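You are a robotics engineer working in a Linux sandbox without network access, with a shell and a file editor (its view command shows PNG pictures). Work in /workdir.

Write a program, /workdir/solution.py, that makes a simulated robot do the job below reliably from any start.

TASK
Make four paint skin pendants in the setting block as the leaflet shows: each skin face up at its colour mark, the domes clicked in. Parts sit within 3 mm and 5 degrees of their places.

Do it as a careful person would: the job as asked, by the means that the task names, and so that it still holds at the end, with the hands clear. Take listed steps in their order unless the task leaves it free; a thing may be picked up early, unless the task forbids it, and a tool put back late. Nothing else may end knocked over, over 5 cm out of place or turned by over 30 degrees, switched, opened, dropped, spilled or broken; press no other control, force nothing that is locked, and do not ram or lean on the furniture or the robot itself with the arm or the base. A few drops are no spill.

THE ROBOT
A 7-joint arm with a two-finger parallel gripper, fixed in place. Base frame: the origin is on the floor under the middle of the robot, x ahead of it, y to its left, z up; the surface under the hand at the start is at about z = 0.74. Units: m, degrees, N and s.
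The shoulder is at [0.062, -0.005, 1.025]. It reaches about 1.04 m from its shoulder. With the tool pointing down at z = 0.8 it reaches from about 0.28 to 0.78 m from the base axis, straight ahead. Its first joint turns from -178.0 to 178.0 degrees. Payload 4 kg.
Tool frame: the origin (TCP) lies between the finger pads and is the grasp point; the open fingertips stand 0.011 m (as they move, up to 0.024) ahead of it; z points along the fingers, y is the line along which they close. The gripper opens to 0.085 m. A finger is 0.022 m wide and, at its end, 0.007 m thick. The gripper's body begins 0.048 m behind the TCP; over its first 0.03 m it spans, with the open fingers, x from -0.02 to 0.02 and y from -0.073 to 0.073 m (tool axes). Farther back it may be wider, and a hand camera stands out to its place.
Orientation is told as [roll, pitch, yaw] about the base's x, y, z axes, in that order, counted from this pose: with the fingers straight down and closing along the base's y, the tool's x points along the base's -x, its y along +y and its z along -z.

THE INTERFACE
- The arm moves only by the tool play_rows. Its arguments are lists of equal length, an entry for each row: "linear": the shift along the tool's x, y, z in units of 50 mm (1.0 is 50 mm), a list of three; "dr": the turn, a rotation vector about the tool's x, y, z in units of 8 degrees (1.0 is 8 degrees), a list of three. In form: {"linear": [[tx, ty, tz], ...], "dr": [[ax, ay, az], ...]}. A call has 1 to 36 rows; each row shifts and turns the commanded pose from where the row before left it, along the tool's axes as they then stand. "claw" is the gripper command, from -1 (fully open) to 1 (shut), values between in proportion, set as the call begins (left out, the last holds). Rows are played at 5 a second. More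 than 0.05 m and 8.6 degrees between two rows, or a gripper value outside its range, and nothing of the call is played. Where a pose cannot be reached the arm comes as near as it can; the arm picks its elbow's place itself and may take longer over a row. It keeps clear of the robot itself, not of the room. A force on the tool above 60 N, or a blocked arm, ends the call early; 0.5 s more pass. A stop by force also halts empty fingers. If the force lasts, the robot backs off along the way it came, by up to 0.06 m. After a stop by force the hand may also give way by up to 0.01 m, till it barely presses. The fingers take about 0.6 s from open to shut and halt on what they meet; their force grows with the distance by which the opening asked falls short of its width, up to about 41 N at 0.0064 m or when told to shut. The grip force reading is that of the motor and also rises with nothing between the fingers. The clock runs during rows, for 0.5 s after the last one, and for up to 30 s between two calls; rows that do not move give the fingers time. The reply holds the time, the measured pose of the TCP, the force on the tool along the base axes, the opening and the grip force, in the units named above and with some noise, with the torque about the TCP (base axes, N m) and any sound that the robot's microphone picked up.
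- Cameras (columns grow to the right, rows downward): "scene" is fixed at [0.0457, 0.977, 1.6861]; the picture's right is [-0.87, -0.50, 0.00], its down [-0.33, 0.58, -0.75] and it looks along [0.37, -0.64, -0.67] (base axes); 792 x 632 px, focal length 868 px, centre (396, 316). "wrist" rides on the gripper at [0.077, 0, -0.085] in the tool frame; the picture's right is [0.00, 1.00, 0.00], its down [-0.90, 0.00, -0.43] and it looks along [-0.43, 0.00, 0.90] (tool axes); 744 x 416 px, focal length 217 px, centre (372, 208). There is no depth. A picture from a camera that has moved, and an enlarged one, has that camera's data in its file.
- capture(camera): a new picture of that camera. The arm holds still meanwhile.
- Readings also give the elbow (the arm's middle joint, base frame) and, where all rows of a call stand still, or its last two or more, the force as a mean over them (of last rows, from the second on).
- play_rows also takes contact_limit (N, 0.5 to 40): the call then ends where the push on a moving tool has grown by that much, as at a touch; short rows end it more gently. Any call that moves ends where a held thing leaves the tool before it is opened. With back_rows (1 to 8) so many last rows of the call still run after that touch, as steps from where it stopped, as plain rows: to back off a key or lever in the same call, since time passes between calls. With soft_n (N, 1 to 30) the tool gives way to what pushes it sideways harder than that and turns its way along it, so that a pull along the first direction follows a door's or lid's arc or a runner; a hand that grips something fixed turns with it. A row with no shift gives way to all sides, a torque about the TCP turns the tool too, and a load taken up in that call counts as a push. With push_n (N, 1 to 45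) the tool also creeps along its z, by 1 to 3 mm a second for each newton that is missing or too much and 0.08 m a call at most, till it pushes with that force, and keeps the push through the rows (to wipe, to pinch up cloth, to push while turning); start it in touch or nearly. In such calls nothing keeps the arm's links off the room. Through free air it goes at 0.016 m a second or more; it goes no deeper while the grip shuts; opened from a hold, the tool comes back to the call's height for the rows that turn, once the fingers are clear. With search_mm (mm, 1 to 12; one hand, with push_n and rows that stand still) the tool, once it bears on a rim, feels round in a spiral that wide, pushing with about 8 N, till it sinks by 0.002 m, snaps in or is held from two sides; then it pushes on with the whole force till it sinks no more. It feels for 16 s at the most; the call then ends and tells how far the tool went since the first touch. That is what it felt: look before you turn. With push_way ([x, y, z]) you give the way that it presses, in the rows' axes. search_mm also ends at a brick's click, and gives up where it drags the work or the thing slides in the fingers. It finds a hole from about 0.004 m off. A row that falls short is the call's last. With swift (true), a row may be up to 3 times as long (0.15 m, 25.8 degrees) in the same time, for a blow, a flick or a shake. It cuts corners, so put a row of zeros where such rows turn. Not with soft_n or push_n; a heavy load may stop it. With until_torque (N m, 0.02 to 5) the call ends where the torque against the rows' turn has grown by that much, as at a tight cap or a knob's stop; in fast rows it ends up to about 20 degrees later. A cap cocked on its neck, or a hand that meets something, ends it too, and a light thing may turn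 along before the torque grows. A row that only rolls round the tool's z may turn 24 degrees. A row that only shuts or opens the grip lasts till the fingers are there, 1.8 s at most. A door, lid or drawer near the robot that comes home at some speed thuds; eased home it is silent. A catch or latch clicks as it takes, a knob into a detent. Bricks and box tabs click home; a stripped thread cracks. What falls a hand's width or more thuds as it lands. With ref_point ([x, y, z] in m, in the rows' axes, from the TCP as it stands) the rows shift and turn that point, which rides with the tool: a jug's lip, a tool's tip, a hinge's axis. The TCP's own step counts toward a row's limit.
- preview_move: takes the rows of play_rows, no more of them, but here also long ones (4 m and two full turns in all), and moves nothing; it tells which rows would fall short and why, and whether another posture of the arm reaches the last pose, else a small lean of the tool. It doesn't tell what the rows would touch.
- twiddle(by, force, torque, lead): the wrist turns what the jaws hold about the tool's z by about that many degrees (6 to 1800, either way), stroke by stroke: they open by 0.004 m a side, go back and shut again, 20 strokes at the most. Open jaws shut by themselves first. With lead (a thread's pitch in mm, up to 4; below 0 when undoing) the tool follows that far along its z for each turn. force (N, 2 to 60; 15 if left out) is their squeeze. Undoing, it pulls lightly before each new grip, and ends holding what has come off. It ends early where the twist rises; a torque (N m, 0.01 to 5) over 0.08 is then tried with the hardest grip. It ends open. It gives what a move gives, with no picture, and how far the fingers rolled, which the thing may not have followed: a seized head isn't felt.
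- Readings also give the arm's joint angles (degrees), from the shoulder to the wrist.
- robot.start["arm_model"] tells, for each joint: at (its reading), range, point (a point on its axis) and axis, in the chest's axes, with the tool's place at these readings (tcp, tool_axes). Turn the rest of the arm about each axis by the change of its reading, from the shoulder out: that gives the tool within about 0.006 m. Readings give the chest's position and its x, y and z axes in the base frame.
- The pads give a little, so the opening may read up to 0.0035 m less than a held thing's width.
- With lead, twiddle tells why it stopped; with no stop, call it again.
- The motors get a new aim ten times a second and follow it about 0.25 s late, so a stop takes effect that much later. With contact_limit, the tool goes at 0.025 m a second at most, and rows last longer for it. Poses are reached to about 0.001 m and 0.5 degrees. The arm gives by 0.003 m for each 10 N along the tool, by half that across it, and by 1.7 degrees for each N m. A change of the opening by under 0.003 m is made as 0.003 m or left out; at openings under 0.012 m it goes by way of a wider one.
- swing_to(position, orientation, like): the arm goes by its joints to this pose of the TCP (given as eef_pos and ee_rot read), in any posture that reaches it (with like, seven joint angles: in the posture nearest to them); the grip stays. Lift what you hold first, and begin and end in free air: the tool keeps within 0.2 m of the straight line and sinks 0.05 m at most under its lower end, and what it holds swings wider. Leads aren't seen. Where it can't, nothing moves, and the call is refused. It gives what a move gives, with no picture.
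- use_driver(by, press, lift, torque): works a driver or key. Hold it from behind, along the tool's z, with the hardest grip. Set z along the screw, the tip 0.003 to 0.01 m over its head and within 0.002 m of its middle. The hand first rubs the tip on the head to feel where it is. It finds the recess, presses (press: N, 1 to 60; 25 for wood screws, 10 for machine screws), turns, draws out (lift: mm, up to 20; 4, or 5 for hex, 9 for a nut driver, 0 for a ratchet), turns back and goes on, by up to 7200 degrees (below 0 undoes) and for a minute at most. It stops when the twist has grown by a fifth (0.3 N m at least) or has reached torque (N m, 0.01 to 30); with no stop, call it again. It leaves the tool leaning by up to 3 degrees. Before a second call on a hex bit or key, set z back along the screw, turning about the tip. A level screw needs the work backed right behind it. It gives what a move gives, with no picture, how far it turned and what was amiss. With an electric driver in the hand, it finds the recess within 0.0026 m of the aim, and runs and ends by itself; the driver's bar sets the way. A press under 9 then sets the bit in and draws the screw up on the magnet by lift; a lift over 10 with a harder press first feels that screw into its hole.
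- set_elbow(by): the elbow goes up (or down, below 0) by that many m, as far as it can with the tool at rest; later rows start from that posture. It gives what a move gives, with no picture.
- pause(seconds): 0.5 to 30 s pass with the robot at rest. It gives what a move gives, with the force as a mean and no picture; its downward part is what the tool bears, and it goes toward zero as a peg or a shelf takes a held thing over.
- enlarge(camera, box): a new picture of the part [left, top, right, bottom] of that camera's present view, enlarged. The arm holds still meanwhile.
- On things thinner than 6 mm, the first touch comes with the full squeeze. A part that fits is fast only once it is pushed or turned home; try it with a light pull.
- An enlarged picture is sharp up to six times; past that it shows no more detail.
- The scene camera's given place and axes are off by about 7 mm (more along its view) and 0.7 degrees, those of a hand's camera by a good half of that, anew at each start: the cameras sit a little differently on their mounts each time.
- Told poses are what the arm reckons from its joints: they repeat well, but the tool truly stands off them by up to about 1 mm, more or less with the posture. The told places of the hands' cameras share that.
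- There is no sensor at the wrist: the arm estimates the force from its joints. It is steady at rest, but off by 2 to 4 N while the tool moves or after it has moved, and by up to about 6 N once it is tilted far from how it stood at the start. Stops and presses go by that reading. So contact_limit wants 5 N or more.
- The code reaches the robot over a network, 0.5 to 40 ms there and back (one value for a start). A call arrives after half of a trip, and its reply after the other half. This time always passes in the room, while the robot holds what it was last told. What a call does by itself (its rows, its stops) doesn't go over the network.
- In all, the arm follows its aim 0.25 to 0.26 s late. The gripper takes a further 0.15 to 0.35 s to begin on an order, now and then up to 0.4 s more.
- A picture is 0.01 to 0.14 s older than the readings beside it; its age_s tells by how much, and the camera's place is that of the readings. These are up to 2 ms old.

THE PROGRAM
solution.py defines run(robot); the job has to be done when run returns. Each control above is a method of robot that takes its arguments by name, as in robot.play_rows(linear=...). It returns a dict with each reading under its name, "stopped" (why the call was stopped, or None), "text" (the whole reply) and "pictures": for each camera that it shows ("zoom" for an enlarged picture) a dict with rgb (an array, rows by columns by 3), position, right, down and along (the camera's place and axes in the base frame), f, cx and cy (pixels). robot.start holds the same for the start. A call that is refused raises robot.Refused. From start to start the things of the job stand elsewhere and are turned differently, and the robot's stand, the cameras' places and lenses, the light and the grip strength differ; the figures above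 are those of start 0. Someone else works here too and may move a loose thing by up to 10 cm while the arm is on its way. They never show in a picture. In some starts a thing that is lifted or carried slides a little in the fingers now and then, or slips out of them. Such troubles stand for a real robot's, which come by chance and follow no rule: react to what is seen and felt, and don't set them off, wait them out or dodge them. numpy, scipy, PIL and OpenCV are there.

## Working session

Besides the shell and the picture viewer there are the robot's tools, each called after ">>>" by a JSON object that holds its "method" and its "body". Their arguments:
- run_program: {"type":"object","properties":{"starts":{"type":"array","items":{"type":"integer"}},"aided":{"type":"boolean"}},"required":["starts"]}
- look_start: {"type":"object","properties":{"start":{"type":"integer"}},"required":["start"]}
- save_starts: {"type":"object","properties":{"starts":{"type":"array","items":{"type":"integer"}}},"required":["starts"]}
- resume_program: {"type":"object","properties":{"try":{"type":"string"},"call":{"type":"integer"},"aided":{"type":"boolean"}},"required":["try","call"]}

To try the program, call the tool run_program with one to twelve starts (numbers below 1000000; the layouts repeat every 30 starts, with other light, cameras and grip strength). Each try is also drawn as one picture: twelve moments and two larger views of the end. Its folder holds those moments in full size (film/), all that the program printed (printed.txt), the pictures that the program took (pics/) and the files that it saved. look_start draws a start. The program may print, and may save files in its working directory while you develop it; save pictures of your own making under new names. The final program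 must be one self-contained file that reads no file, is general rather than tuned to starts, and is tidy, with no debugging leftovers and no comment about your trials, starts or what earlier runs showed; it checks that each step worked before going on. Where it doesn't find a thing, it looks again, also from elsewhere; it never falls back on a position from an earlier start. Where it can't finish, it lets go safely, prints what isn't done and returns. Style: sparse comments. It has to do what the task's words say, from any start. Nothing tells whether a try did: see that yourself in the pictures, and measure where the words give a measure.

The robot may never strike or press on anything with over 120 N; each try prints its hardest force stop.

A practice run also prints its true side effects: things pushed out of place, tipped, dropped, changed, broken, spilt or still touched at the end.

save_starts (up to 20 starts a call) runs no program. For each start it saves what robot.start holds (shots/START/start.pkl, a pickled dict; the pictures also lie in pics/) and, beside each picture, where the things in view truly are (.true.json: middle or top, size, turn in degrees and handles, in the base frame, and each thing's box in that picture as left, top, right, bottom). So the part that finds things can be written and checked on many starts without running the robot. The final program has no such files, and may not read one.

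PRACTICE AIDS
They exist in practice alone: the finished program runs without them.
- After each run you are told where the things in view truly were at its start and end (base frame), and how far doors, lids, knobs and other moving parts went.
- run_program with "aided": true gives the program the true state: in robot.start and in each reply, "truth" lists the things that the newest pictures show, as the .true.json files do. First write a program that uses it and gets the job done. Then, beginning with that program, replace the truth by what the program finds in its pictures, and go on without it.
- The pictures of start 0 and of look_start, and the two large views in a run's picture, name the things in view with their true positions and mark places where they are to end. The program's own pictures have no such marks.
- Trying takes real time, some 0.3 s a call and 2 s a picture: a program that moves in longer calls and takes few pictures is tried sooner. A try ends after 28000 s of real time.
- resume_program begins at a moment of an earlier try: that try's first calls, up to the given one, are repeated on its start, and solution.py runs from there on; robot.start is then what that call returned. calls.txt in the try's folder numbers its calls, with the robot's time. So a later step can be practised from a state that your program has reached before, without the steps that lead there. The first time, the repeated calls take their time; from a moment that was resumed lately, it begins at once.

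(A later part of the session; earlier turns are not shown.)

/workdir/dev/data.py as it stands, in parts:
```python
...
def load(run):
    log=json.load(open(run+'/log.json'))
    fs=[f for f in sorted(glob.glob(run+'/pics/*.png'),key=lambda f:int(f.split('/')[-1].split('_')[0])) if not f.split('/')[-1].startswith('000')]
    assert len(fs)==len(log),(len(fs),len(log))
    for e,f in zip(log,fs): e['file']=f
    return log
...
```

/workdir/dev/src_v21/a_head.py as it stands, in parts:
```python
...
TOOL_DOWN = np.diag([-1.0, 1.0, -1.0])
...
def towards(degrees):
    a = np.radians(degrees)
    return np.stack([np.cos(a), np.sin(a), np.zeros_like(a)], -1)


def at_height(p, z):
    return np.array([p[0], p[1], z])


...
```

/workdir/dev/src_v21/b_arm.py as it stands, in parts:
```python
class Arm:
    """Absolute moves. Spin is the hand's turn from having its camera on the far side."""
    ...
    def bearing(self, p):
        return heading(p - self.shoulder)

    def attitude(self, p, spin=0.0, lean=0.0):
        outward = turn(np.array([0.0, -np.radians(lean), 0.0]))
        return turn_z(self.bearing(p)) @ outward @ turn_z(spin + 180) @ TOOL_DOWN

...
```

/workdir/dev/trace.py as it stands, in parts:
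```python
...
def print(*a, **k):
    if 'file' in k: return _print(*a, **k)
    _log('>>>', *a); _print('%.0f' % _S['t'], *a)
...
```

>>> {"method": "run_program", "body": {"starts": [68,72,81,82,83,84,85,86,87,88], "aided": true}}

```text
start 68: the program ran to its end; ended at 887 s after 801 calls; force stops 0; side effects: none; picture: runs/025_start68/film.png
truly, at the start (base frame, m): setting block middle [0.593, 0.198, 0.753], turned -64.0 degrees; pendant tray middle [0.529, 0.372, 0.752], turned -111.0 degrees; pink paint skin disc middle [0.614, 0.005, 0.76], turned -84.0 degrees; pendant tray middle [0.564, 0.499, 0.754], turned 77.0 degrees; blue paint skin disc middle [0.557, -0.064, 0.76], turned -84.0 degrees; pendant tray middle [0.608, 0.387, 0.754], turned -43.0 degrees; orange paint skin disc middle [0.621, -0.057, 0.76], turned -84.0 degrees; pendant tray middle [0.692, 0.489, 0.75], turned -69.0 degrees; green paint skin disc middle [0.55, -0.002, 0.76], turned -84.0 degrees; clear dome middle [0.563, -0.126, 0.755], turned -84.0 degrees; clear dome middle [0.629, -0.216, 0.753], turned -170.0 degrees; clear dome middle [0.665, -0.126, 0.755], turned -149.0 degrees; clear dome middle [0.682, -0.178, 0.753], turned 86.0 degrees; pendant tray board middle [0.607, 0.447, 0.744], turned -90.0 degrees
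truly, at the end (base frame, m): setting block middle [0.594, 0.198, 0.753], turned -64.0 degrees; pendant tray middle [0.568, 0.282, 0.769], turned -64.0 degrees; pendant tray middle [0.618, 0.178, 0.769], turned -64.0 degrees; pendant tray middle [0.593, 0.229, 0.769], turned -64.0 degrees; pendant tray middle [0.644, 0.125, 0.769], turned -66.0 degrees; green paint skin disc middle [0.64, 0.123, 0.768], turned -56.0 degrees; clear dome middle [0.564, 0.28, 0.776], turned -53.0 degrees; clear dome middle [0.64, 0.123, 0.776], turned -60.0 degrees; clear dome middle [0.589, 0.228, 0.776], turned -47.0 degrees; clear dome middle [0.615, 0.176, 0.776], turned 145.0 degrees; paint skin board middle [0.594, -0.088, 0.749], turned -84.0 degrees; pendant leaflet middle [0.883, 0.196, 0.873], turned -104.0 degrees; pair of blue shorts middle [0.883, -0.233, 0.773], its own corners (two of the hem, then the upper outer ends) [[0.929, -0.244, 0.741], [0.92, -0.114, 0.741], [0.816, -0.115, 0.746], [0.79, -0.263, 0.742]], the middle of its top edge [0.863, -0.158, 0.741], 18% lying open; pendant tray board middle [0.607, 0.447, 0.744], turned -90.0 degrees
191 Pendant 1, tray: a tray slipped from the fingers.
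626 Pendant 2, dome: a dome slipped from the fingers.
800 Pendant 4, dome: a dome slipped from the fingers.
887 end, 801 calls, real 630 s

start 72: the program ran to its end; ended at 839 s after 701 calls; force stops 0; side effects: none; picture: runs/025_start72/film.png
truly, at the start (base frame, m): setting block middle [0.618, 0.153, 0.753], turned -128.0 degrees; pendant tray middle [0.604, 0.396, 0.754], turned 30.0 degrees; pink paint skin disc middle [0.688, -0.039, 0.76], turned -93.0 degrees; pendant tray middle [0.586, 0.47, 0.754], turned 91.0 degrees; blue paint skin disc middle [0.62, -0.097, 0.76], turned -93.0 degrees; pendant tray middle [0.72, 0.333, 0.754], turned 150.0 degrees; orange paint skin disc middle [0.685, -0.101, 0.76], turned -93.0 degrees; pendant tray middle [0.707, 0.47, 0.754], turned 179.0 degrees; green paint skin disc middle [0.624, -0.036, 0.76], turned -93.0 degrees; clear dome middle [0.575, -0.127, 0.753], turned 167.0 degrees; clear dome middle [0.614, -0.221, 0.755], turned -93.0 degrees; clear dome middle [0.733, -0.113, 0.753], turned -84.0 degrees; clear dome middle [0.721, -0.234, 0.755], turned 57.0 degrees; paint skin board middle [0.654, -0.127, 0.749], turned -93.0 degrees; pendant tray board middle [0.659, 0.398, 0.744], turned -89.0 degrees
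truly, at the end (base frame, m): setting block middle [0.618, 0.153, 0.753], turned -128.0 degrees; pendant tray middle [0.646, 0.169, 0.769], turned -128.0 degrees; pendant tray middle [0.611, 0.123, 0.769], turned -127.0 degrees; pendant tray middle [0.575, 0.077, 0.769], turned -128.0 degrees; clear dome middle [0.608, 0.125, 0.776], turned -108.0 degrees; clear dome middle [0.643, 0.171, 0.776], turned -141.0 degrees; clear dome middle [0.571, 0.08, 0.776], turned -176.0 degrees; paint skin board middle [0.654, -0.127, 0.749], turned -93.0 degrees
839 end, 701 calls, real 616 s

start 81: the program ran to its end; ended at 786 s after 676 calls; force stops 0; side effects: none; picture: runs/025_start81/film.png
truly, at the start (base frame, m): setting block middle [0.631, 0.154, 0.753], turned -169.0 degrees; pendant tray middle [0.637, 0.316, 0.754], turned 167.0 degrees; pink paint skin disc middle [0.687, -0.043, 0.76], turned -90.0 degrees; pendant tray middle [0.601, 0.396, 0.754], turned -92.0 degrees; blue paint skin disc middle [0.622, -0.105, 0.76], turned -90.0 degrees; pendant tray middle [0.638, 0.461, 0.752], turned -154.0 degrees; orange paint skin disc middle [0.687, -0.105, 0.76], turned -90.0 degrees; pendant tray middle [0.698, 0.294, 0.754], turned 146.0 degrees; green paint skin disc middle [0.622, -0.043, 0.76], turned -90.0 degrees; clear dome middle [0.591, -0.17, 0.755], turned -163.0 degrees; clear dome middle [0.578, -0.247, 0.753], turned -19.0 degrees; clear dome middle [0.674, -0.155, 0.755], turned -68.0 degrees; clear dome middle [0.68, -0.253, 0.755], turned 53.0 degrees; paint skin board middle [0.657, -0.133, 0.749], turned -90.0 degrees
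truly, at the end (base frame, m): setting block middle [0.632, 0.154, 0.753], turned -169.0 degrees; pendant tray middle [0.663, 0.147, 0.769], turned -170.0 degrees; pendant tray middle [0.607, 0.137, 0.769], turned -170.0 degrees; pendant tray middle [0.55, 0.126, 0.769], turned -169.0 degrees; pendant tray middle [0.72, 0.158, 0.769], turned -170.0 degrees; clear dome middle [0.662, 0.151, 0.776], turned -48.0 degrees; clear dome middle [0.606, 0.141, 0.776], turned 99.0 degrees; clear dome middle [0.719, 0.162, 0.776], turned 47.0 degrees; clear dome middle [0.549, 0.13, 0.776], turned 176.0 degrees; paint skin board middle [0.657, -0.133, 0.749], turned -90.0 degrees; pendant tray board middle [0.638, 0.361, 0.744], turned -92.0 degrees
786 end, 676 calls, real 593 s

start 82: the program ran to its end; ended at 822 s after 703 calls; force stops 0; side effects: none; picture: runs/025_start82/film.png
truly, at the start (base frame, m): setting block middle [0.649, 0.144, 0.753], turned -173.0 degrees; pendant tray middle [0.59, 0.477, 0.754], turned -61.0 degrees; pink paint skin disc middle [0.686, -0.046, 0.76], turned -92.0 degrees; pendant tray middle [0.667, 0.426, 0.754], turned -3.0 degrees; blue paint skin disc middle [0.62, -0.106, 0.76], turned -92.0 degrees; pendant tray middle [0.69, 0.352, 0.754], turned -90.0 degrees; orange paint skin disc middle [0.685, -0.108, 0.76], turned -92.0 degrees; pendant tray middle [0.708, 0.496, 0.752], turned -112.0 degrees; green paint skin disc middle [0.621, -0.044, 0.76], turned -92.0 degrees; clear dome middle [0.614, -0.157, 0.755], turned -4.0 degrees; clear dome middle [0.574, -0.253, 0.754], turned -78.0 degrees; clear dome middle [0.722, -0.161, 0.755], turned -26.0 degrees; clear dome middle [0.681, -0.232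, 0.755], turned -92.0 degrees; paint skin board middle [0.654, -0.135, 0.749], turned -92.0 degrees
truly, at the end (base frame, m): setting block middle [0.649, 0.144, 0.753], turned -173.0 degrees; pendant tray middle [0.623, 0.127, 0.769], turned -173.0 degrees; pendant tray middle [0.68, 0.135, 0.769], turned -173.0 degrees; pendant tray middle [0.738, 0.143, 0.769], turned -174.0 degrees; pendant tray middle [0.565, 0.12, 0.769], turned -173.0 degrees; clear dome middle [0.68, 0.139, 0.776], turned 109.0 degrees; clear dome middle [0.565, 0.124, 0.776], turned 38.0 degrees; clear dome middle [0.737, 0.147, 0.776], turned 86.0 degrees; clear dome middle [0.622, 0.132, 0.776], turned 29.0 degrees; paint skin board middle [0.654, -0.135, 0.749], turned -92.0 degrees; pendant tray board middle [0.657, 0.397, 0.744], turned -90.0 degrees
822 end, 703 calls, real 607 s

start 83: the program ran to its end; ended at 1079 s after 897 calls; force stops 0; side effects: none; picture: runs/025_start83/film.png
truly, at the start (base frame, m): setting block middle [0.61, 0.233, 0.753], turned -167.0 degrees; pendant tray middle [0.628, 0.395, 0.754], turned -78.0 degrees; pink paint skin disc middle [0.68, 0.01, 0.76], turned -88.0 degrees; pendant tray middle [0.651, 0.54, 0.754], turned -65.0 degrees; blue paint skin disc middle [0.618, -0.054, 0.76], turned -88.0 degrees; pendant tray middle [0.719, 0.426, 0.754], turned -110.0 degrees; orange paint skin disc middle [0.683, -0.052, 0.76], turned -88.0 degrees; pendant tray middle [0.608, 0.451, 0.754], turned 21.0 degrees; green paint skin disc middle [0.615, 0.008, 0.76], turned -88.0 degrees; clear dome middle [0.578, -0.119, 0.753], turned -78.0 degrees; clear dome middle [0.577, -0.189, 0.752], turned 170.0 degrees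; clear dome middle [0.685, -0.115, 0.755], turned -88.0 degrees; clear dome middle [0.661, -0.21, 0.754], turned 115.0 degrees
truly, at the end (base frame, m): setting block middle [0.61, 0.233, 0.753], turned -167.0 degrees; pendant tray middle [0.699, 0.24, 0.769], turned -168.0 degrees; pendant tray middle [0.529, 0.201, 0.769], turned -168.0 degrees; pendant tray middle [0.585, 0.214, 0.769], turned -169.0 degrees; green paint skin disc middle [0.529, 0.205, 0.768], turned 14.0 degrees; clear dome middle [0.642, 0.231, 0.776], turned 44.0 degrees; clear dome middle [0.584, 0.219, 0.776], turned -68.0 degrees; clear dome middle [0.698, 0.244, 0.776], turned 23.0 degrees; clear dome middle [0.528, 0.205, 0.776], turned -128.0 degrees; paint skin board middle [0.654, -0.081, 0.749], turned -88.0 degrees; pendant tray board middle [0.655, 0.447, 0.744], turned -78.0 degrees
528 Pendant 3, skin: a skin slipped from the fingers.
571 Pendant 3, skin: a skin slipped from the fingers.
616 Pendant 3, skin: the fingers missed a skin.
660 Pendant 3, skin: a skin slipped from the fingers.
1079 end, 897 calls, real 699 s

start 84: the program ran to its end; ended at 910 s after 752 calls; force stops 0; side effects: none; picture: runs/025_start84/film.png
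truly, at the start (base frame, m): setting block middle [0.546, 0.307, 0.753], turned 164.0 degrees; pendant tray middle [0.536, 0.444, 0.754], turned -70.0 degrees; pink paint skin disc middle [0.592, 0.057, 0.76], turned -93.0 degrees; pendant tray middle [0.519, 0.53, 0.754], turned -90.0 degrees; blue paint skin disc middle [0.523, -0.001, 0.76], turned -93.0 degrees; pendant tray middle [0.496, 0.594, 0.753], turned 115.0 degrees; orange paint skin disc middle [0.588, -0.005, 0.76], turned -93.0 degrees; pendant tray middle [0.599, 0.553, 0.754], turned 156.0 degrees; green paint skin disc middle [0.527, 0.061, 0.76], turned -93.0 degrees; clear dome middle [0.479, -0.047, 0.753], turned 156.0 degrees; clear dome middle [0.475, -0.12, 0.754], turned 100.0 degrees; clear dome middle [0.617, -0.064, 0.755], turned -61.0 degrees; clear dome middle [0.628, -0.162, 0.753], turned 16.0 degrees; pendant tray board middle [0.557, 0.497, 0.744], turned -90.0 degrees
truly, at the end (base frame, m): setting block middle [0.546, 0.307, 0.753], turned 164.0 degrees; pendant tray middle [0.627, 0.271, 0.769], turned 164.0 degrees; pendant tray middle [0.572, 0.288, 0.769], turned 164.0 degrees; pendant tray middle [0.46, 0.32, 0.769], turned 163.0 degrees; orange paint skin disc middle [0.516, 0.308, 0.768], turned -20.0 degrees; pendant tray middle [0.516, 0.303, 0.769], turned 163.0 degrees; clear dome middle [0.573, 0.292, 0.776], turned -37.0 degrees; clear dome middle [0.517, 0.307, 0.776], turned -86.0 degrees; clear dome middle [0.629, 0.275, 0.776], turned 21.0 degrees; clear dome middle [0.461, 0.324, 0.776], turned 17.0 degrees; paint skin board middle [0.557, -0.031, 0.749], turned -93.0 degrees; pendant tray board middle [0.557, 0.497, 0.744], turned -90.0 degrees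; pendant leaflet middle [0.84, 0.2, 0.873], turned -80.0 degrees
910 end, 752 calls, real 637 s

start 85: the program ran to its end; ended at 217 s after 203 calls; force stops 0; side effects: none; picture: runs/025_start85/film.png
truly, at the start (base frame, m): setting block middle [0.54, 0.25, 0.753], turned -66.0 degrees; pendant tray middle [0.534, 0.426, 0.754], turned -173.0 degrees; pink paint skin disc middle [0.565, 0.052, 0.76], turned -86.0 degrees; pendant tray middle [0.623, 0.603, 0.754], turned -31.0 degrees; blue paint skin disc middle [0.505, -0.015, 0.76], turned -86.0 degrees; pendant tray middle [0.625, 0.453, 0.754], turned 70.0 degrees; orange paint skin disc middle [0.57, -0.01, 0.76], turned -86.0 degrees; pendant tray middle [0.546, 0.527, 0.754], turned 4.0 degrees; green paint skin disc middle [0.5, 0.047, 0.76], turned -86.0 degrees; clear dome middle [0.509, -0.077, 0.755], turned -86.0 degrees; clear dome middle [0.514, -0.138, 0.755], turned -86.0 degrees; clear dome middle [0.622, -0.069, 0.753], turned -177.0 degrees; clear dome middle [0.574, -0.158, 0.755], turned -169.0 degrees; paint skin board middle [0.542, -0.04, 0.749], turned -86.0 degrees
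truly, at the end (base frame, m): setting block middle [0.54, 0.25, 0.753], turned -66.0 degrees; pendant tray middle [0.534, 0.426, 0.754], turned -173.0 degrees; pink paint skin disc middle [0.565, 0.052, 0.76], turned -86.0 degrees; pendant tray middle [0.623, 0.603, 0.754], turned -31.0 degrees; blue paint skin disc middle [0.505, -0.015, 0.76], turned -86.0 degrees; pendant tray middle [0.625, 0.453, 0.754], turned 70.0 degrees; orange paint skin disc middle [0.57, -0.01, 0.76], turned -86.0 degrees; pendant tray middle [0.546, 0.527, 0.754], turned 4.0 degrees; green paint skin disc middle [0.5, 0.047, 0.76], turned -86.0 degrees; clear dome middle [0.509, -0.077, 0.755], turned -86.0 degrees; clear dome middle [0.514, -0.138, 0.755], turned -86.0 degrees; clear dome middle [0.622, -0.069, 0.753], turned -177.0 degrees; clear dome middle [0.574, -0.158, 0.755], turned -169.0 degrees; pendant tray board middle [0.573, 0.504, 0.744], turned -85.0 degrees; pendant leaflet middle [0.815, 0.198, 0.873], turned -87.0 degrees; paint skin board middle [0.542, -0.04, 0.749], turned -86.0 degrees
160 Pendant 1, tray: the hand cannot get over a tray.
162 Pendant 1, tray: the hand cannot get over a tray.
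163 Pendant 1, tray: the hand cannot get over a tray.
164 Pendant 1, tray: the hand cannot get over a tray.
166 Pendant 1, tray: the hand cannot get over a tray.
167 Pendant 1, tray: the hand cannot get over a tray.
169 Pendant 1, tray: the hand cannot get over a tray.
170 Pendant 1, tray: the hand cannot get over a tray.
172 Pendant 1, tray: the hand cannot get over a tray.
173 Pendant 1, tray: the hand cannot get over a tray.
175 Pendant 2, tray: the hand cannot get over a tray.
176 Pendant 2, tray: the hand cannot get over a tray.
178 Pendant 2, tray: the hand cannot get over a tray.
179 Pendant 2, tray: the hand cannot get over a tray.
180 Pendant 2, tray: the hand cannot get over a tray.
182 Pendant 2, tray: the hand cannot get over a tray.
184 Pendant 2, tray: the hand cannot get over a tray.
185 Pendant 2, tray: the hand cannot get over a tray.
186 Pendant 2, tray: the hand cannot get over a tray.
188 Pendant 2, tray: the hand cannot get over a tray.
189 Pendant 3, tray: the hand cannot get over a tray.
191 Pendant 3, tray: the hand cannot get over a tray.
192 Pendant 3, tray: the hand cannot get over a tray.
194 Pendant 3, tray: the hand cannot get over a tray.
195 Pendant 3, tray: the hand cannot get over a tray.
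196 Pendant 3, tray: the hand cannot get over a tray.
198 Pendant 3, tray: the hand cannot get over a tray.
199 Pendant 3, tray: the hand cannot get over a tray.
200 Pendant 3, tray: the hand cannot get over a tray.
202 Pendant 3, tray: the hand cannot get over a tray.
203 Pendant 4, tray: the hand cannot get over a tray.
205 Pendant 4, tray: the hand cannot get over a tray.
206 Pendant 4, tray: the hand cannot get over a tray.
208 Pendant 4, tray: the hand cannot get over a tray.
209 Pendant 4, tray: the hand cannot get over a tray.
210 Pendant 4, tray: the hand cannot get over a tray.
212 Pendant 4, tray: the hand cannot get over a tray.
213 Pendant 4, tray: the hand cannot get over a tray.
215 Pendant 4, tray: the hand cannot get over a tray.
216 Pendant 4, tray: the hand cannot get over a tray.
217 Not done: pendant 1 lacks tray, skin, dome, click, last look
217 Not done: pendant 2 lacks tray, skin, dome, click, last look
217 Not done: pendant 3 lacks tray, skin, dome, click, last look
217 Not done: pendant 4 lacks tray, skin, dome, click, last look
217 end, 203 calls, real 336 s

start 86: the program ran to its end; ended at 1320 s after 1046 calls; force stops 0; side effects: none; picture: runs/025_start86/film.png
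truly, at the start (base frame, m): setting block middle [0.408, -0.461, 0.753], turned 140.0 degrees; pendant tray middle [0.557, -0.206, 0.754], turned 34.0 degrees; pink paint skin disc middle [0.311, -0.581, 0.76], turned -130.0 degrees; pendant tray middle [0.701, -0.247, 0.752], turned -75.0 degrees; blue paint skin disc middle [0.221, -0.587, 0.76], turned -130.0 degrees; pendant tray middle [0.624, -0.29, 0.754], turned -94.0 degrees; orange paint skin disc middle [0.271, -0.629, 0.76], turned -130.0 degrees; pendant tray middle [0.596, -0.149, 0.752], turned 18.0 degrees; green paint skin disc middle [0.262, -0.539, 0.76], turned -130.0 degrees; clear dome middle [0.134, -0.625, 0.754], turned -77.0 degrees; clear dome middle [0.118, -0.705, 0.754], turned -6.0 degrees; clear dome middle [0.195, -0.663, 0.755], turned -62.0 degrees; clear dome middle [0.167, -0.748, 0.753], turned 143.0 degrees; paint skin board middle [0.23, -0.631, 0.749], turned -130.0 degrees
truly, at the end (base frame, m): setting block middle [0.408, -0.461, 0.753], turned 140.0 degrees; pendant tray middle [0.423, -0.49, 0.769], turned 138.0 degrees; pendant tray middle [0.333, -0.415, 0.769], turned 139.0 degrees; pendant tray middle [0.467, -0.528, 0.769], turned 139.0 degrees; pendant tray middle [0.379, -0.453, 0.769], turned 140.0 degrees; clear dome middle [0.47, -0.525, 0.776], turned 23.0 degrees; clear dome middle [0.382, -0.449, 0.776], turned -53.0 degrees; clear dome middle [0.336, -0.411, 0.776], turned -132.0 degrees; clear dome middle [0.426, -0.487, 0.776], turned 61.0 degrees; paint skin board middle [0.23, -0.631, 0.749], turned -130.0 degrees; pendant tray board middle [0.594, -0.268, 0.744], turned -124.0 degrees
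180 Pendant 1, tray: a tray is no longer where it was.
645 Pendant 2, skin: no square grip on a skin.
886 Pendant 4, skin: no square grip on a skin.
939 Pendant 1, dome: a dome slipped from the fingers.
969 Pendant 1, dome: a dome slipped from the fingers.
1320 end, 1046 calls, real 803 s

start 87: the program ran to its end; ended at 866 s after 725 calls; force stops 0; side effects: none; picture: runs/025_start87/film.png
truly, at the start (base frame, m): setting block middle [0.518, 0.142, 0.753], turned 20.0 degrees; pendant tray middle [0.563, 0.323, 0.754], turned -145.0 degrees; pink paint skin disc middle [0.587, -0.093, 0.76], turned -90.0 degrees; pendant tray middle [0.472, 0.382, 0.754], turned 81.0 degrees; blue paint skin disc middle [0.522, -0.155, 0.76], turned -90.0 degrees; pendant tray middle [0.636, 0.423, 0.745], turned -91.0 degrees; orange paint skin disc middle [0.587, -0.155, 0.76], turned -90.0 degrees; pendant tray middle [0.511, 0.292, 0.754], turned 19.0 degrees; green paint skin disc middle [0.522, -0.093, 0.76], turned -90.0 degrees; clear dome middle [0.478, -0.223, 0.752], turned 34.0 degrees; clear dome middle [0.522, -0.279, 0.755], turned -90.0 degrees; clear dome middle [0.634, -0.2, 0.754], turned 82.0 degrees; clear dome middle [0.581, -0.314, 0.753], turned 18.0 degrees; paint skin board middle [0.557, -0.183, 0.749], turned -90.0 degrees
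truly, at the end (base frame, m): setting block middle [0.518, 0.143, 0.753], turned 20.0 degrees; pendant tray middle [0.488, 0.145, 0.769], turned 21.0 degrees; pendant tray middle [0.542, 0.164, 0.769], turned 21.0 degrees; pendant tray middle [0.596, 0.185, 0.769], turned 21.0 degrees; pendant tray middle [0.432, 0.124, 0.769], turned 20.0 degrees; clear dome middle [0.434, 0.12, 0.776], turned 162.0 degrees; clear dome middle [0.543, 0.16, 0.776], turned -8.0 degrees; clear dome middle [0.489, 0.141, 0.776], turned -38.0 degrees; clear dome middle [0.598, 0.181, 0.776], turned 26.0 degrees; paint skin board middle [0.557, -0.183, 0.749], turned -90.0 degrees; pendant tray board middle [0.543, 0.359, 0.744], turned -77.0 degrees; pendant leaflet middle [0.837, 0.073, 0.873], turned -90.0 degrees
467 Pendant 2, skin: the skin does not go in.
726 Pendant 3, dome: a dome is no longer where it was.
866 end, 725 calls, real 608 s

start 88: the program ran to its end; ended at 789 s after 672 calls; force stops 0; side effects: none; picture: runs/025_start88/film.png
truly, at the start (base frame, m): setting block middle [0.614, 0.092, 0.753], turned 9.0 degrees; pendant tray middle [0.548, 0.333, 0.754], turned 7.0 degrees; pink paint skin disc middle [0.637, -0.043, 0.76], turned -90.0 degrees; pendant tray middle [0.585, 0.412, 0.754], turned -6.0 degrees; blue paint skin disc middle [0.572, -0.105, 0.76], turned -90.0 degrees; pendant tray middle [0.641, 0.382, 0.754], turned -120.0 degrees; orange paint skin disc middle [0.637, -0.105, 0.76], turned -90.0 degrees; pendant tray middle [0.685, 0.47, 0.754], turned 5.0 degrees; green paint skin disc middle [0.572, -0.043, 0.76], turned -90.0 degrees; clear dome middle [0.572, -0.168, 0.755], turned -90.0 degrees; clear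 dome middle [0.591, -0.223, 0.755], turned 20.0 degrees; clear dome middle [0.62, -0.15, 0.755], turned 14.0 degrees; clear dome middle [0.684, -0.243, 0.753], turned -101.0 degrees; paint skin board middle [0.607, -0.133, 0.749], turned -90.0 degrees
truly, at the end (base frame, m): setting block middle [0.614, 0.092, 0.753], turned 9.0 degrees; pendant tray middle [0.528, 0.09, 0.769], turned 10.0 degrees; pendant tray middle [0.642, 0.109, 0.769], turned 9.0 degrees; pendant tray middle [0.585, 0.1, 0.769], turned 10.0 degrees; pendant tray middle [0.698, 0.119, 0.769], turned 8.0 degrees; clear dome middle [0.585, 0.096, 0.776], turned 23.0 degrees; clear dome middle [0.643, 0.105, 0.776], turned 142.0 degrees; clear dome middle [0.528, 0.086, 0.776], turned 128.0 degrees; clear dome middle [0.699, 0.115, 0.776], turned -61.0 degrees; paint skin board middle [0.607, -0.133, 0.749], turned -90.0 degrees; pendant leaflet middle [0.887, 0.192, 0.873], turned -93.0 degrees; pendant tray board middle [0.609, 0.398, 0.744], turned -104.0 degrees; pair of blue shorts middle [0.883, -0.283, 0.773], its own corners (two of the hem, then the upper outer ends) [[0.929, -0.294, 0.741], [0.92, -0.164, 0.741], [0.816, -0.165, 0.746], [0.79, -0.313, 0.742]], the middle of its top edge [0.863, -0.208, 0.741], 18% lying open
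789 end, 672 calls, real 577 s
```

```bash
cd /workdir/dev; python summ.py 025 | grep -v "cannot get over" | cut -c1-230 | awk '!(/out of reach|! /&&c++>14)'; awk -v A=135 -v B=166 '{n=substr($2,2)+0; if(n>=A&&n<=B) print}' ../runs/025_start85/trace.txt | cut -c1-420 | head -30
```

```text
025_start68 picks 19 aside 4 ident 18 (0 none) min id 0.39 0.76 pick 0.50 0.78 bring 0.72 0.83 rev 0.68 0.83 loop 5.9 snaps 4 err 1.4 retouch ['#477x2'] askew 0 noblock 0
    moved {} leaflet clear 59 @586 fence err -1 mm 0 deg [' 12 spots, boards [[190.0, 148.0], [146.0, 250.0]]']
      191.2 #175 >>> Pendant 1, tray: a tray slipped from the fingers.
      423.6 #377 straighten 
      625.6 #568 >>> Pendant 2, dome: a dome slipped from the fingers.
      800.0 #705 >>> Pendant 4, dome: a dome slipped from the fingers.
025_start72 picks 15 aside 3 ident 16 (1 none) min id 0.49 0.88 pick 0.58 0.84 bring 0.70 0.86 rev 0.71 0.81 loop 0.8 snaps 4 err 1.7 retouch [] askew 0 noblock 0
    moved {} leaflet clear 43 @369 fence err -3 mm 1 deg [' 13 spots, boards [[188.0, 140.0], [252.0, 146.0]]']
025_start81 picks 13 aside 1 ident 15 (2 none) min id 0.50 0.91 pick 0.60 0.86 bring 0.73 0.91 rev 0.72 0.81 loop 1.1 snaps 4 err 2.1 retouch ['#481x2'] askew 0 noblock 0
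    moved {} leaflet clear 48 @187 fence err -3 mm -0 deg [' 14 spots, boards [[194.0, 146.0], [144.0, 256.0]]']
     #470 swung skin 0.42/0.64 d[-1.   0.   0.9] t3
025_start82 picks 14 aside 2 ident 15 (1 none) min id 0.50 0.81 pick 0.62 0.90 bring 0.72 0.57 rev 0.72 0.83 loop 1.1 snaps 4 err 2.0 retouch ['#439x2', '#508x2'] askew 0 noblock 0
    moved {} leaflet clear 47 @401 fence err -2 mm -0 deg [' 13 spots, boards [[190.0, 144.0], [254.0, 148.0]]']
     #339 swung tray 0.19/0.84 d[ 3.5 -0.   1.5] t10
025_start83 picks 20 aside 6 ident 24 (3 none) min id 0.51 0.86 pick 0.59 0.86 bring 0.72 0.91 rev 0.71 0.83 loop 1.7 snaps 4 err 2.4 retouch [] askew 0 noblock 0
    moved {} leaflet clear 93 @697 fence err -1 mm -0 deg [' 12 spots, boards [[146.0, 192.0], [150.0, 254.0]]']
     #370 swung skin 0.18/0.63 d[-1.9 -0.   0.8] t2
     #774 swung dome 0.42/0.59 d[-0.1  0.   1.7] t1
      528.4 #435 >>> Pendant 3, skin: a skin slipped from the fingers.
      571.4 #474 >>> Pendant 3, skin: a skin slipped from the fingers.
      615.9 #512 >>> Pendant 3, skin: the fingers missed a skin.
      660.5 #551 >>> Pendant 3, skin: a skin slipped from the fingers.
025_start84 picks 17 aside 5 ident 18 (1 none) min id 0.51 0.86 pick 0.58 0.82 bring 0.69 0.91 rev 0.72 0.84 loop 0.7 snaps 4 err 2.0 retouch ['#454x2'] askew 0 noblock 0
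    moved {} leaflet clear 54 @174 fence err -9 mm -2 deg [' 13 spots, boards [[144.0, 190.0], [142.0, 250.0]]']
025_start85 picks 40 aside 0 ident 9 (0 none) min id 0.47 0.89 pick 0.00 0.00 bring 0.00 0.00 rev 0.00 0.00 loop 0.0 snaps 0 err 1.0 retouch [] askew 0 noblock 0
    moved {} leaflet clear 124 @200 fence err -2 mm 0 deg [' 12 spots, boards [[144.0, 190.0], [148.0, 254.0]]']
       34.8 #30    !  ['out of reach, approached as far as the arm can: row 3 (row 3: joint 1 at its end (1 is at the shoulder); short'] [ 502.9  346.6 102
       37.4 #33    !  ['out of reach, approached as far as the arm can: row 1 (row 1: joint 1 at its end (1 is at the shoulder); short'] [ 502.6  346.4 102
       39.4 #36    !  ['out of reach, approached as far as the arm can: row 1 (row 1: joint 1 at its end (1 is at the shoulder); short'] [ 502.6  346.5 102
       41.4 #39    !  ['out of reach, approached as far as the arm can: row 1 (row 1: joint 1 at its end (1 is at the shoulder); short'] [ 502.6  346.6 102
       43.4 #42    !  ['out of reach, approached as far as the arm can: row 1 (row 1: joint 1 at its end (1 is at the shoulder); short'] [ 502.6  346.6 102
       45.5 #45    !  ['out of reach, approached as far as the arm can: row 1 (row 1: joint 1 at its end (1 is at the shoulder); short'] [ 503.9  346.1 102
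       47.5 #48    !  ['out of reach, approached as far as the arm can: row 1 (row 1: joint 1 at its end (1 is at the shoulder); short'] [ 501.5  345.9 102
      150.2 #153    !  ['out of reach, approached as far as the arm can: row 9 (row 9: joint 1 at its end (1 is at the shoulder); short'] [490.4 292.8 839.
      151.9 #156    !  ['out of reach, approached as far as the arm can: row 1 (row 1: joint 1 at its end (1 is at the shoulder); short'] [490.7 293.  840.
      153.7 #159    !  ['out of reach, approached as far as the arm can: row 1 (row 1: joint 1 at its end (1 is at the shoulder); short'] [491.8 293.6 840.
      160.1 #163    !  ['out of reach, approached as far as the arm can: row 1 (row 1: joint 1 at its end (1 is at the shoulder); short'] [492.6 294.3 840.
      161.5 #164    !  ['out of reach, approached as far as the arm can: row 1 (row 1: joint 1 at its end (1 is at the shoulder); short'] [494.3 294.5 840.
      163.0 #165    !  ['out of reach, approached as far as the arm can: row 1 (row 1: joint 1 at its end (1 is at the shoulder); short'] [495.3 295.1 840.
      164.5 #166    !  ['out of reach, approached as far as the arm can: row 1 (row 1: joint 1 at its end (1 is at the shoulder); short'] [496.7 295.7 840.
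      165.9 #167    !  ['out of reach, approached as far as the arm can: row 1 (row 1: joint 1 at its end (1 is at the shoulder); short'] [496.6 295.7 840.
      217.2 #203 >>> Not done: pendant 1 lacks tray, skin, dome, click, last look
      217.2 #203 >>> Not done: pendant 2 lacks tray, skin, dome, click, last look
      217.2 #203 >>> Not done: pendant 3 lacks tray, skin, dome, click, last look
      217.2 #203 >>> Not done: pendant 4 lacks tray, skin, dome, click, last look
025_start86 picks 28 aside 14 ident 29 (0 none) min id 0.50 0.89 pick 0.00 0.01 bring 0.70 0.55 rev 0.72 0.82 loop 1.8 snaps 4 err 1.7 retouch ['#281x2', '#867x3'] askew 0 noblock 0
    moved {} leaflet clear 30 @377 fence err -2 mm 0 deg [' 12 spots, boards [[190.0, 146.0], [252.0, 146.0]]']
     #270 swung tray 0.40/0.60 d[ 1.7  0.2 -1.4] t2
     #864 sunk dome 0.26/0.59 d[-0.1  0.   2.7] t0
      179.6 #165 >>> Pendant 1, tray: a tray is no longer where it was.
      645.2 #514 >>> Pendant 2, skin: no square grip on a skin.
      886.1 #700 >>> Pendant 4, skin: no square grip on a skin.
      938.7 #744 >>> Pendant 1, dome: a dome slipped from the fingers.
      969.1 #768 >>> Pendant 1, dome: a dome slipped from the fingers.
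025_start87 picks 15 aside 2 ident 15 (0 none) min id 0.49 0.90 pick 0.00 0.35 bring 0.68 0.62 rev 0.68 0.85 loop 1.0 snaps 4 err 1.4 retouch ['#390x6', '#426x3'] askew 0 noblock 0
    moved {} leaflet clear 43 @542 fence err -2 mm -0 deg [' 12 spots, boards [[144.0, 192.0], [252.0, 148.0]]']
     #340 swung skin 0.46/0.64 d[-0.1 -0.1 -0.1] t2
     #456 swung skin 0.43/0.60 d[-0.3 -0.2 -0. ] t3
      467.0 #388 >>> Pendant 2, skin: the skin does not go in.
      725.5 #596 >>> Pendant 3, dome: a dome is no longer where it was.
025_start88 picks 14 aside 2 ident 14 (0 none) min id 0.43 0.83 pick 0.53 0.87 bring 0.65 0.57 rev 0.68 0.81 loop 0.9 snaps 4 err 1.4 retouch [] askew 0 noblock 0
    moved {} leaflet clear 45 @452 fence err -2 mm -0 deg [' 12 spots, boards [[188.0, 144.0], [260.0, 148.0]]']
 136.8 #143 identify [619.2 -69.1] -> dome [618.6 -69.4 747.3] tilt 32.7 sc 0.56 sh 0.89 
 145.4 #152 identify [565.5  53.6] -> skin [564.8  51.9 757.8] tilt 0.3 sc 0.51 sh 0.96 hue -30 0.45
 150.2 #153    !  ['out of reach, approached as far as the arm can: row 9 (row 9: joint 1 at its end (1 is at the shoulder); short'] [490.4 292.8 839.8] [-2.8, -1.6, -1.7] 0.0852
 151.9 #156    !  ['out of reach, approached as far as the arm can: row 1 (row 1: joint 1 at its end (1 is at the shoulder); short'] [490.7 293.  840. ] [-1.6, -0.9, -1.1] 0.0852
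 153.7 #159    !  ['out of reach, approached as far as the arm can: row 1 (row 1: joint 1 at its end (1 is at the shoulder); short'] [491.8 293.6 840.3] [-1.0, -0.8, -1.9] 0.0852
 154.7 #161 identify [533.6 428.7] -> tray-back [532.6 433.9 740.2] tilt 0.3 sc 0.79 sh 0.91 ptr -85.9
 154.7 #161 plan_grip tray lean 0 slant 0 spin -125 h 6.2
 160.1 #163    !  ['out of reach, approached as far as the arm can: row 1 (row 1: joint 1 at its end (1 is at the shoulder); short'] [492.6 294.3 840.2] [-1.1, -0.1, -1.3] 0.0464
 160.1 #163 >>> Pendant 1, tray: the hand cannot get over a tray.
 160.1 #163 take_step =========== 0 [0, 0, 0, 0]
 160.1 #163 plan_grip tray lean 0 slant 0 spin -110 h 6.2
 161.5 #164    !  ['out of reach, approached as far as the arm can: row 1 (row 1: joint 1 at its end (1 is at the shoulder); short'] [494.3 294.5 840.2] [-3.2, -0.5, 0.3] 0.0464
 161.5 #164 >>> Pendant 1, tray: the hand cannot get over a tray.
 161.5 #164 take_step =========== 0 [0, 0, 0, 0]
 161.5 #164 plan_grip tray lean 0 slant 0 spin -133 h 6.2
 163.0 #165    !  ['out of reach, approached as far as the arm can: row 1 (row 1: joint 1 at its end (1 is at the shoulder); short'] [495.3 295.1 840.9] [-1.7, -2.1, -0.5] 0.0464
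 163.0 #165 >>> Pendant 1, tray: the hand cannot get over a tray.
 163.0 #165 take_step =========== 0 [0, 0, 0, 0]
 163.0 #165 plan_grip tray lean 0 slant 0 spin -118 h 6.2
 164.5 #166    !  ['out of reach, approached as far as the arm can: row 1 (row 1: joint 1 at its end (1 is at the shoulder); short'] [496.7 295.7 840.3] [-2.2, 1.3, 0.2] 0.0464
 164.5 #166 >>> Pendant 1, tray: the hand cannot get over a tray.
 164.5 #166 take_step =========== 0 [0, 0, 0, 0]
 164.5 #166 plan_grip tray lean 0 slant 0 spin 25 h 6.2
```

```bash
cd /workdir/dev; ls ../runs/025_start85/pics | head -5; cat ../runs/025_start85/pics/000_wrist.json | head -40; python - <<'E'
import pickle,glob,numpy as np
np.set_printoptions(linewidth=200,suppress=True,precision=3)
for s in range(30):
    f=glob.glob('/workdir/shots/%d/start.pkl'%s)
    if not f: continue
    d=pickle.load(open(f[0],'rb')); print(s,d['joint angles'],d['eef_pos'],d['ee_rot'],d['elbow'],d['chest position'])
m=d['arm_model']
for k,v in m.items(): print(k,v)
E
head -34 ../runs/025_start85/trace.txt | cut -c1-200
```

```text
000_scene.json
000_scene.png
000_wrist.json
000_wrist.png
005_wrist.json
{"position": [0.3937, -0.03, 1.1566], "right": [0.0023, 1.0, -0.0002], "down": [0.902, -0.002, 0.4319], "along": [0.4319, -0.0011, -0.902], "f": 216.9, "cx": 372.0, "cy": 208.0, "age_s": 0.021}0 [16.5, 21.1, 40.6, 86.8, -13.9, 77.4, -154.7] [0.4901, -0.087, 1.0354] [0.0, 0.1, 0.0] [0.2111, 0.038, 1.416] [0.0, 0.0001, 1.0247]
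1 [-23.1, 24.8, -61.4, 91.6, 22.2, 76.9, 138.8] [0.4403, 0.1319, 1.0309] [0.0, 0.0, 0.1] [0.2139, -0.075, 1.4091] [-0.0001, 0.0002, 1.0248]
2 [29.9, 24.5, -12.1, 85.8, 5.2, 70.2, 137.2] [0.4256, 0.2876, 0.9928] [0.0, 0.1, -0.1] [0.2129, 0.082, 1.4079] [0.0001, 0.0, 1.0249]
3 [44.4, 17.7, -1.8, 95.6, 0.6, 66.7, 133.6] [0.3491, 0.2996, 0.9922] [0.0, 0.0, 0.0] [0.155, 0.085, 1.4258] [-0.0, -0.0001, 1.0249]
4 [-7.1, 28.7, 36.0, 80.2, -16.9, 76.4, -136.3] [0.4888, -0.2381, 1.0073] [0.0, 0.0, 0.1] [0.2629, -0.0319, 1.392] [-0.0002, -0.0001, 1.0247]
5 [-33.8, 38.3, -67.7, 76.8, 35.0, 87.1, 149.4] [0.5351, 0.0153, 1.0371] [0.0, 0.0, 0.1] [0.268, -0.15, 1.3591] [0.0, 0.0003, 1.0248]
6 [27.9, 13.5, -8.2, 82.1, 1.9, 84.4, 143.7] [0.3978, 0.2309, 1.0944] [0.1, 0.0, -0.2] [0.1489, 0.0411, 1.4339] [0.0001, 0.0001, 1.0247]
7 [-3.4, 27.9, 37.3, 77.8, -16.8, 79.7, -139.6] [0.4996, -0.2136, 1.0271] [0.0, 0.0, 0.0] [0.26, -0.0181, 1.395] [-0.0, 0.0, 1.0246]
8 [-26.1, 9.7, 15.8, 92.4, -2.7, 78.3, -137.7] [0.355, -0.2386, 1.0656] [0.0, 0.0, 0.0] [0.1229, -0.0369, 1.439] [0.0, -0.0002, 1.0247]
9 [17.2, 18.8, 32.7, 81.7, -10.1, 82.4, -164.6] [0.4972, -0.0413, 1.07] [0.0, -0.1, 0.0] [0.1949, 0.0349, 1.422] [-0.0001, 0.0001, 1.0249]
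10 [-13.3, 20.1, -43.5, 94.6, 14.5, 71.1, 146.9] [0.4409, 0.1289, 1.0116] [0.0, 0.0, 0.0] [0.1951, -0.0389, 1.421] [0.0, -0.0, 1.0247]
11 [-81.9, 21.0, 0.3, 88.3, -0.1, 70.7, -97.8] [0.1229, -0.4427, 1.0042] [0.0, 0.0, 0.0] [0.0759, -0.1502, 1.4182] [-0.0002, 0.0, 1.0247]
12 [25.3, 26.4, -15.0, 71.7, 6.7, 82.6, 140.5] [0.4663, 0.2795, 1.0537] [0.1, -0.1, 0.2] [0.23, 0.075, 1.402] [0.0, -0.0001, 1.0247]
13 [-11.0, 27.5, 34.1, 75.8, -15.2, 81.2, -135.6] [0.4791, -0.2561, 1.0367] [0.0, 0.0, 0.1] [0.2531, -0.044, 1.396] [-0.0002, 0.0001, 1.0248]
14 [42.3, 16.4, -3.2, 92.6, 1.0, 71.1, 134.3] [0.354, 0.2934, 1.0169] [0.0, 0.0, 0.1] [0.151, 0.0759, 1.429] [0.0001, -0.0, 1.0246]
15 [-14.5, 19.8, -43.4, 93.8, 14.1, 72.1, 148.3] [0.4433, 0.1213, 1.0176] [0.0, 0.0, 0.0] [0.1921, -0.041, 1.4219] [0.0, -0.0002, 1.0249]
16 [122.8, -43.9, 79.6, 90.1, 43.5, 97.0, 139.5] [0.4592, -0.0296, 1.0656] [0.1, -0.1, -0.1] [0.2249, -0.236, 1.3321] [-0.0001, 0.0001, 1.0247]
17 [56.3, 16.5, -1.1, 86.9, 0.3, 76.6, 122.6] [0.2894, 0.3578, 1.0462] [0.0, 0.0, 0.0] [0.13, 0.0961, 1.428] [-0.0001, -0.0, 1.0249]
18 [-23.3, 15.0, 18.2, 96.3, -5.0, 69.5, -137.4] [0.3814, -0.2434, 1.0106] [0.0, -0.1, 0.0] [0.1591, -0.0491, 1.4309] [0.0, 0.0001, 1.0247]
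19 [-23.1, 23.8, -63.1, 87.3, 21.3, 81.9, 139.1] [0.4393, 0.1363, 1.0608] [0.0, 0.0, 0.1] [0.208, -0.0729, 1.4122] [-0.0001, 0.0002, 1.0248]
20 [-27.2, 25.1, -63.1, 91.4, 22.8, 77.7, 141.4] [0.4462, 0.1098, 1.034] [0.0, 0.1, 0.1] [0.21, -0.087, 1.4079] [0.0, -0.0001, 1.0249]
21 [-16.0, 26.5, 30.4, 71.3, -13.1, 85.5, -135.3] [0.4691, -0.2742, 1.0644] [0.0, 0.0, 0.0] [0.242, -0.058, 1.4] [0.0001, -0.0001, 1.0247]
22 [-15.4, 27.9, 26.7, 80.5, -12.6, 74.5, -137.2] [0.4775, -0.2592, 1.0003] [0.0, 0.0, 0.0] [0.2511, -0.0589, 1.395] [-0.0001, -0.0001, 1.0248]
23 [26.6, 25.9, -12.0, 69.1, 5.2, 85.6, 142.2] [0.4685, 0.2753, 1.0711] [0.1, 0.0, 0.2] [0.2252, 0.0772, 1.4039] [0.0, 0.0002, 1.0248]
24 [17.1, 28.8, -22.1, 79.5, 10.8, 73.8, 140.3] [0.4816, 0.2524, 0.9987] [0.1, 0.0, 0.0] [0.253, 0.0539, 1.3951] [0.0, -0.0, 1.0248]
25 [-16.7, 16.2, -48.7, 100.4, 12.9, 69.1, 144.6] [0.4019, 0.1375, 1.0105] [0.1, 0.0, 0.1] [0.166, -0.0399, 1.4299] [-0.0001, -0.0001, 1.0249]
26 [-39.5, 12.9, 5.7, 86.9, -1.3, 80.3, -134.7] [0.3524, -0.2796, 1.0724] [0.0, 0.0, 0.0] [0.1288, -0.0642, 1.4349] [0.0, -0.0, 1.0248]
27 [13.1, 23.4, -27.7, 82.4, 10.9, 76.9, 138.6] [0.4467, 0.2389, 1.0326] [0.0, 0.0, 0.0] [0.2209, 0.0311, 1.4121] [0.0002, 0.0001, 1.0249]
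28 [-6.4, 28.4, 35.7, 80.0, -16.7, 76.7, -137.8] [0.4923, -0.2304, 1.0105] [0.0, -0.2, -0.3] [0.2611, -0.0288, 1.3931] [-0.0, 0.0001, 1.0248]
29 [-30.2, 13.6, 13.0, 83.3, -3.0, 83.5, -136.8] [0.3761, -0.2642, 1.0876] [0.0, 0.0, 0.0] [0.1441, -0.0549, 1.4329] [0.0, -0.0001, 1.0249]
at [-30.19, 13.61, 13.04, 83.27, -3.04, 83.46, -136.78]
range [[-175.0, 175.0], [-126.0, 126.0], [-175.0, 175.0], [2.0, 145.0], [-175.0, 175.0], [-117.0, 117.0], [-175.0, 175.0]]
point [[0.06, 0.0, -0.1284], [0.0573, -0.0046, 0.0], [0.0969, -0.0351, 0.2045], [0.144, -0.0553, 0.4086], [0.2993, -0.1924, 0.3845], [0.3761, -0.2644, 0.3725], [0.3762, -0.2643, 0.205]]
axis [[0.0, 0.0, 1.0], [0.5028, 0.8644, 0.0], [-0.2035, 0.1184, -0.9719], [0.6794, 0.7318, -0.0531], [-0.724, 0.6804, 0.1138], [0.6848, 0.7288, -0.0004], [0.0002, 0.0004, 1.0]]
slides [False, False, False, False, False, False, False]
tcp [0.3761, -0.2644, 0.063]
tool_axes [[-1.0, 0.0, 0.0002], [0.0, 1.0, -0.0004], [-0.0002, -0.0004, -1.0]]
  17.9 #13 find_block [539.  254.1 763.8 -66. ]
  25.5 #23 calibrate [ 0.1  4.6 -0.3] [-0.  -0.2  0.1] [541.  250.6 764.3 -66.2] hues [ -40.3 -148.1   23.4  134.6]
  34.8 #30    !  ['out of reach, approached as far as the arm can: row 3 (row 3: joint 1 at its end (1 is at the shoulder); short'] [ 502.9  346.6 1028.6] [-2.2, -1.5, 0.6] 0.0852
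  37.4 #33    !  ['out of reach, approached as far as the arm can: row 1 (row 1: joint 1 at its end (1 is at the shoulder); short'] [ 502.6  346.4 1027.4] [-0.9, 0.3, 0.2] 0.0852
  39.4 #36    !  ['out of reach, approached as far as the arm can: row 1 (row 1: joint 1 at its end (1 is at the shoulder); short'] [ 502.6  346.5 1026.5] [-0.4, 0.3, 1.8] 0.0852
  41.4 #39    !  ['out of reach, approached as far as the arm can: row 1 (row 1: joint 1 at its end (1 is at the shoulder); short'] [ 502.6  346.6 1026.6] [-0.2, 0.4, 1.8] 0.0852
  43.4 #42    !  ['out of reach, approached as far as the arm can: row 1 (row 1: joint 1 at its end (1 is at the shoulder); short'] [ 502.6  346.6 1026.6] [-0.2, 0.3, 1.7] 0.0852
  45.5 #45    !  ['out of reach, approached as far as the arm can: row 1 (row 1: joint 1 at its end (1 is at the shoulder); short'] [ 503.9  346.1 1025.6] [-0.2, -1.7, 2.4] 0.0852
  47.5 #48    !  ['out of reach, approached as far as the arm can: row 1 (row 1: joint 1 at its end (1 is at the shoulder); short'] [ 501.5  345.9 1022. ] [-1.6, 0.1, 2.1] 0.0852
  76.7 #80 search_boards 12 spots, boards [[144.0, 190.0], [148.0, 254.0]]
  83.9 #89 identify [ 513.  -137.9] -> dome-back [ 513.5 -138.2  748.9] tilt 0.2 sc 0.75 sh 0.98 
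  92.3 #98 identify [508.5 -76.9] -> dome-back [509.  -77.5 748.6] tilt 0.2 sc 0.77 sh 0.97 
 100.8 #107 identify [503.5 -13.9] -> skin [504.4 -14.5 757.9] tilt 0.3 sc 0.50 sh 0.97 hue -148 0.48
 110.1 #116 identify [499.   48.6] -> skin [499.9  47.2 757.7] tilt 0.1 sc 0.47 sh 0.98 hue 132 0.38
 119.2 #125 identify [570.   -8.9] -> skin [569.2  -9.8 758. ] tilt 0.2 sc 0.51 sh 0.98 hue 27 0.61
 128.1 #134 identify [ 573.  -157.4] -> dome-back [ 574.  -158.   748.7] tilt 0.7 sc 0.70 sh 0.95 
 136.8 #143 identify [619.2 -69.1] -> dome [618.6 -69.4 747.3] tilt 32.7 sc 0.56 sh 0.89 
 145.4 #152 identify [565.5  53.6] -> skin [564.8  51.9 757.8] tilt 0.3 sc 0.51 sh 0.96 hue -30 0.45
 150.2 #153    !  ['out of reach, approached as far as the arm can: row 9 (row 9: joint 1 at its end (1 is at the shoulder); short'] [490.4 292.8 839.8] [-2.8, -1.6, -1.7] 0.0852
 151.9 #156    !  ['out of reach, approached as far as the arm can: row 1 (row 1: joint 1 at its end (1 is at the shoulder); short'] [490.7 293.  840. ] [-1.6, -0.9, -1.1] 0.0852
 153.7 #159    !  ['out of reach, approached as far as the arm can: row 1 (row 1: joint 1 at its end (1 is at the shoulder); short'] [491.8 293.6 840.3] [-1.0, -0.8, -1.9] 0.0852
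 154.7 #161 identify [533.6 428.7] -> tray-back [532.6 433.9 740.2] tilt 0.3 sc 0.79 sh 0.91 ptr -85.9
 154.7 #161 plan_grip tray lean 0 slant 0 spin -125 h 6.2
 160.1 #163    !  ['out of reach, approached as far as the arm can: row 1 (row 1: joint 1 at its end (1 is at the shoulder); short'] [492.6 294.3 840.2] [-1.1, -0.1, -1.3] 0.0464
 160.1 #163 >>> Pendant 1, tray: the hand cannot get over a tray.
 160.1 #163 take_step =========== 0 [0, 0, 0, 0]
 160.1 #163 plan_grip tray lean 0 slant 0 spin -110 h 6.2
 161.5 #164    !  ['out of reach, approached as far as the arm can: row 1 (row 1: joint 1 at its end (1 is at the shoulder); short'] [494.3 294.5 840.2] [-3.2, -0.5, 0.3] 0.0464
 161.5 #164 >>> Pendant 1, tray: the hand cannot get over a tray.
 161.5 #164 take_step =========== 0 [0, 0, 0, 0]
 161.5 #164 plan_grip tray lean 0 slant 0 spin -133 h 6.2
 163.0 #165    !  ['out of reach, approached as far as the arm can: row 1 (row 1: joint 1 at its end (1 is at the shoulder); short'] [495.3 295.1 840.9] [-1.7, -2.1, -0.5] 0.0464
 163.0 #165 >>> Pendant 1, tray: the hand cannot get over a tray.
 163.0 #165 take_step =========== 0 [0, 0, 0, 0]
```

```bash
cd /workdir/dev; ls ../shots | wc -l; python - <<'E'
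import pickle,glob,numpy as np
for f in sorted(glob.glob('/workdir/shots/*/start.pkl')):
    d=pickle.load(open(f,'rb'))
    if d['joint angles'][1]<5 or abs(d['joint angles'][2])>65 or d['joint angles'][5]<50: print(f.split('/')[-2],d['joint angles'],d['eef_pos'])
E
cat > x5.py <<'E'

def run(robot):
    arm = Arm(robot)
    print(robot.start["joint angles"], robot.start["eef_pos"])
    for radius, z in ((None, None), (0.36, 1.1), (0.3, 1.15), (0.45, 1.15)):
        b = arm.bearing(arm.pos)
        p = arm.pos if radius is None else at_height(arm.shoulder + radius * towards(b), z)
        rot = arm.attitude(p)
        try:
            r = robot.swing_to(position=p.tolist(), orientation=Rotation.from_matrix(rot @ TOOL_DOWN).as_euler("xyz", degrees=True).tolist(), like=[float(b), 20, 0, 90, 0, 70, 0])
            print(radius, r["clock"], r["joint angles"], r["eef_pos"], r["stopped"], r["text"][:200])
            break
        except robot.Refused as e:
            print("refused", radius, e)
E
cat src/a_head.py src/b_arm.py x5.py > ../solution.py
```

```text
40
16 [122.8, -43.9, 79.6, 90.1, 43.5, 97.0, 139.5] [0.4592, -0.0296, 1.0656]
39 [-29.5, 37.0, -66.7, 79.4, 33.7, 85.0, 144.5] [0.5237, 0.0567, 1.0315]
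5 [-33.8, 38.3, -67.7, 76.8, 35.0, 87.1, 149.4] [0.5351, 0.0153, 1.0371]
```

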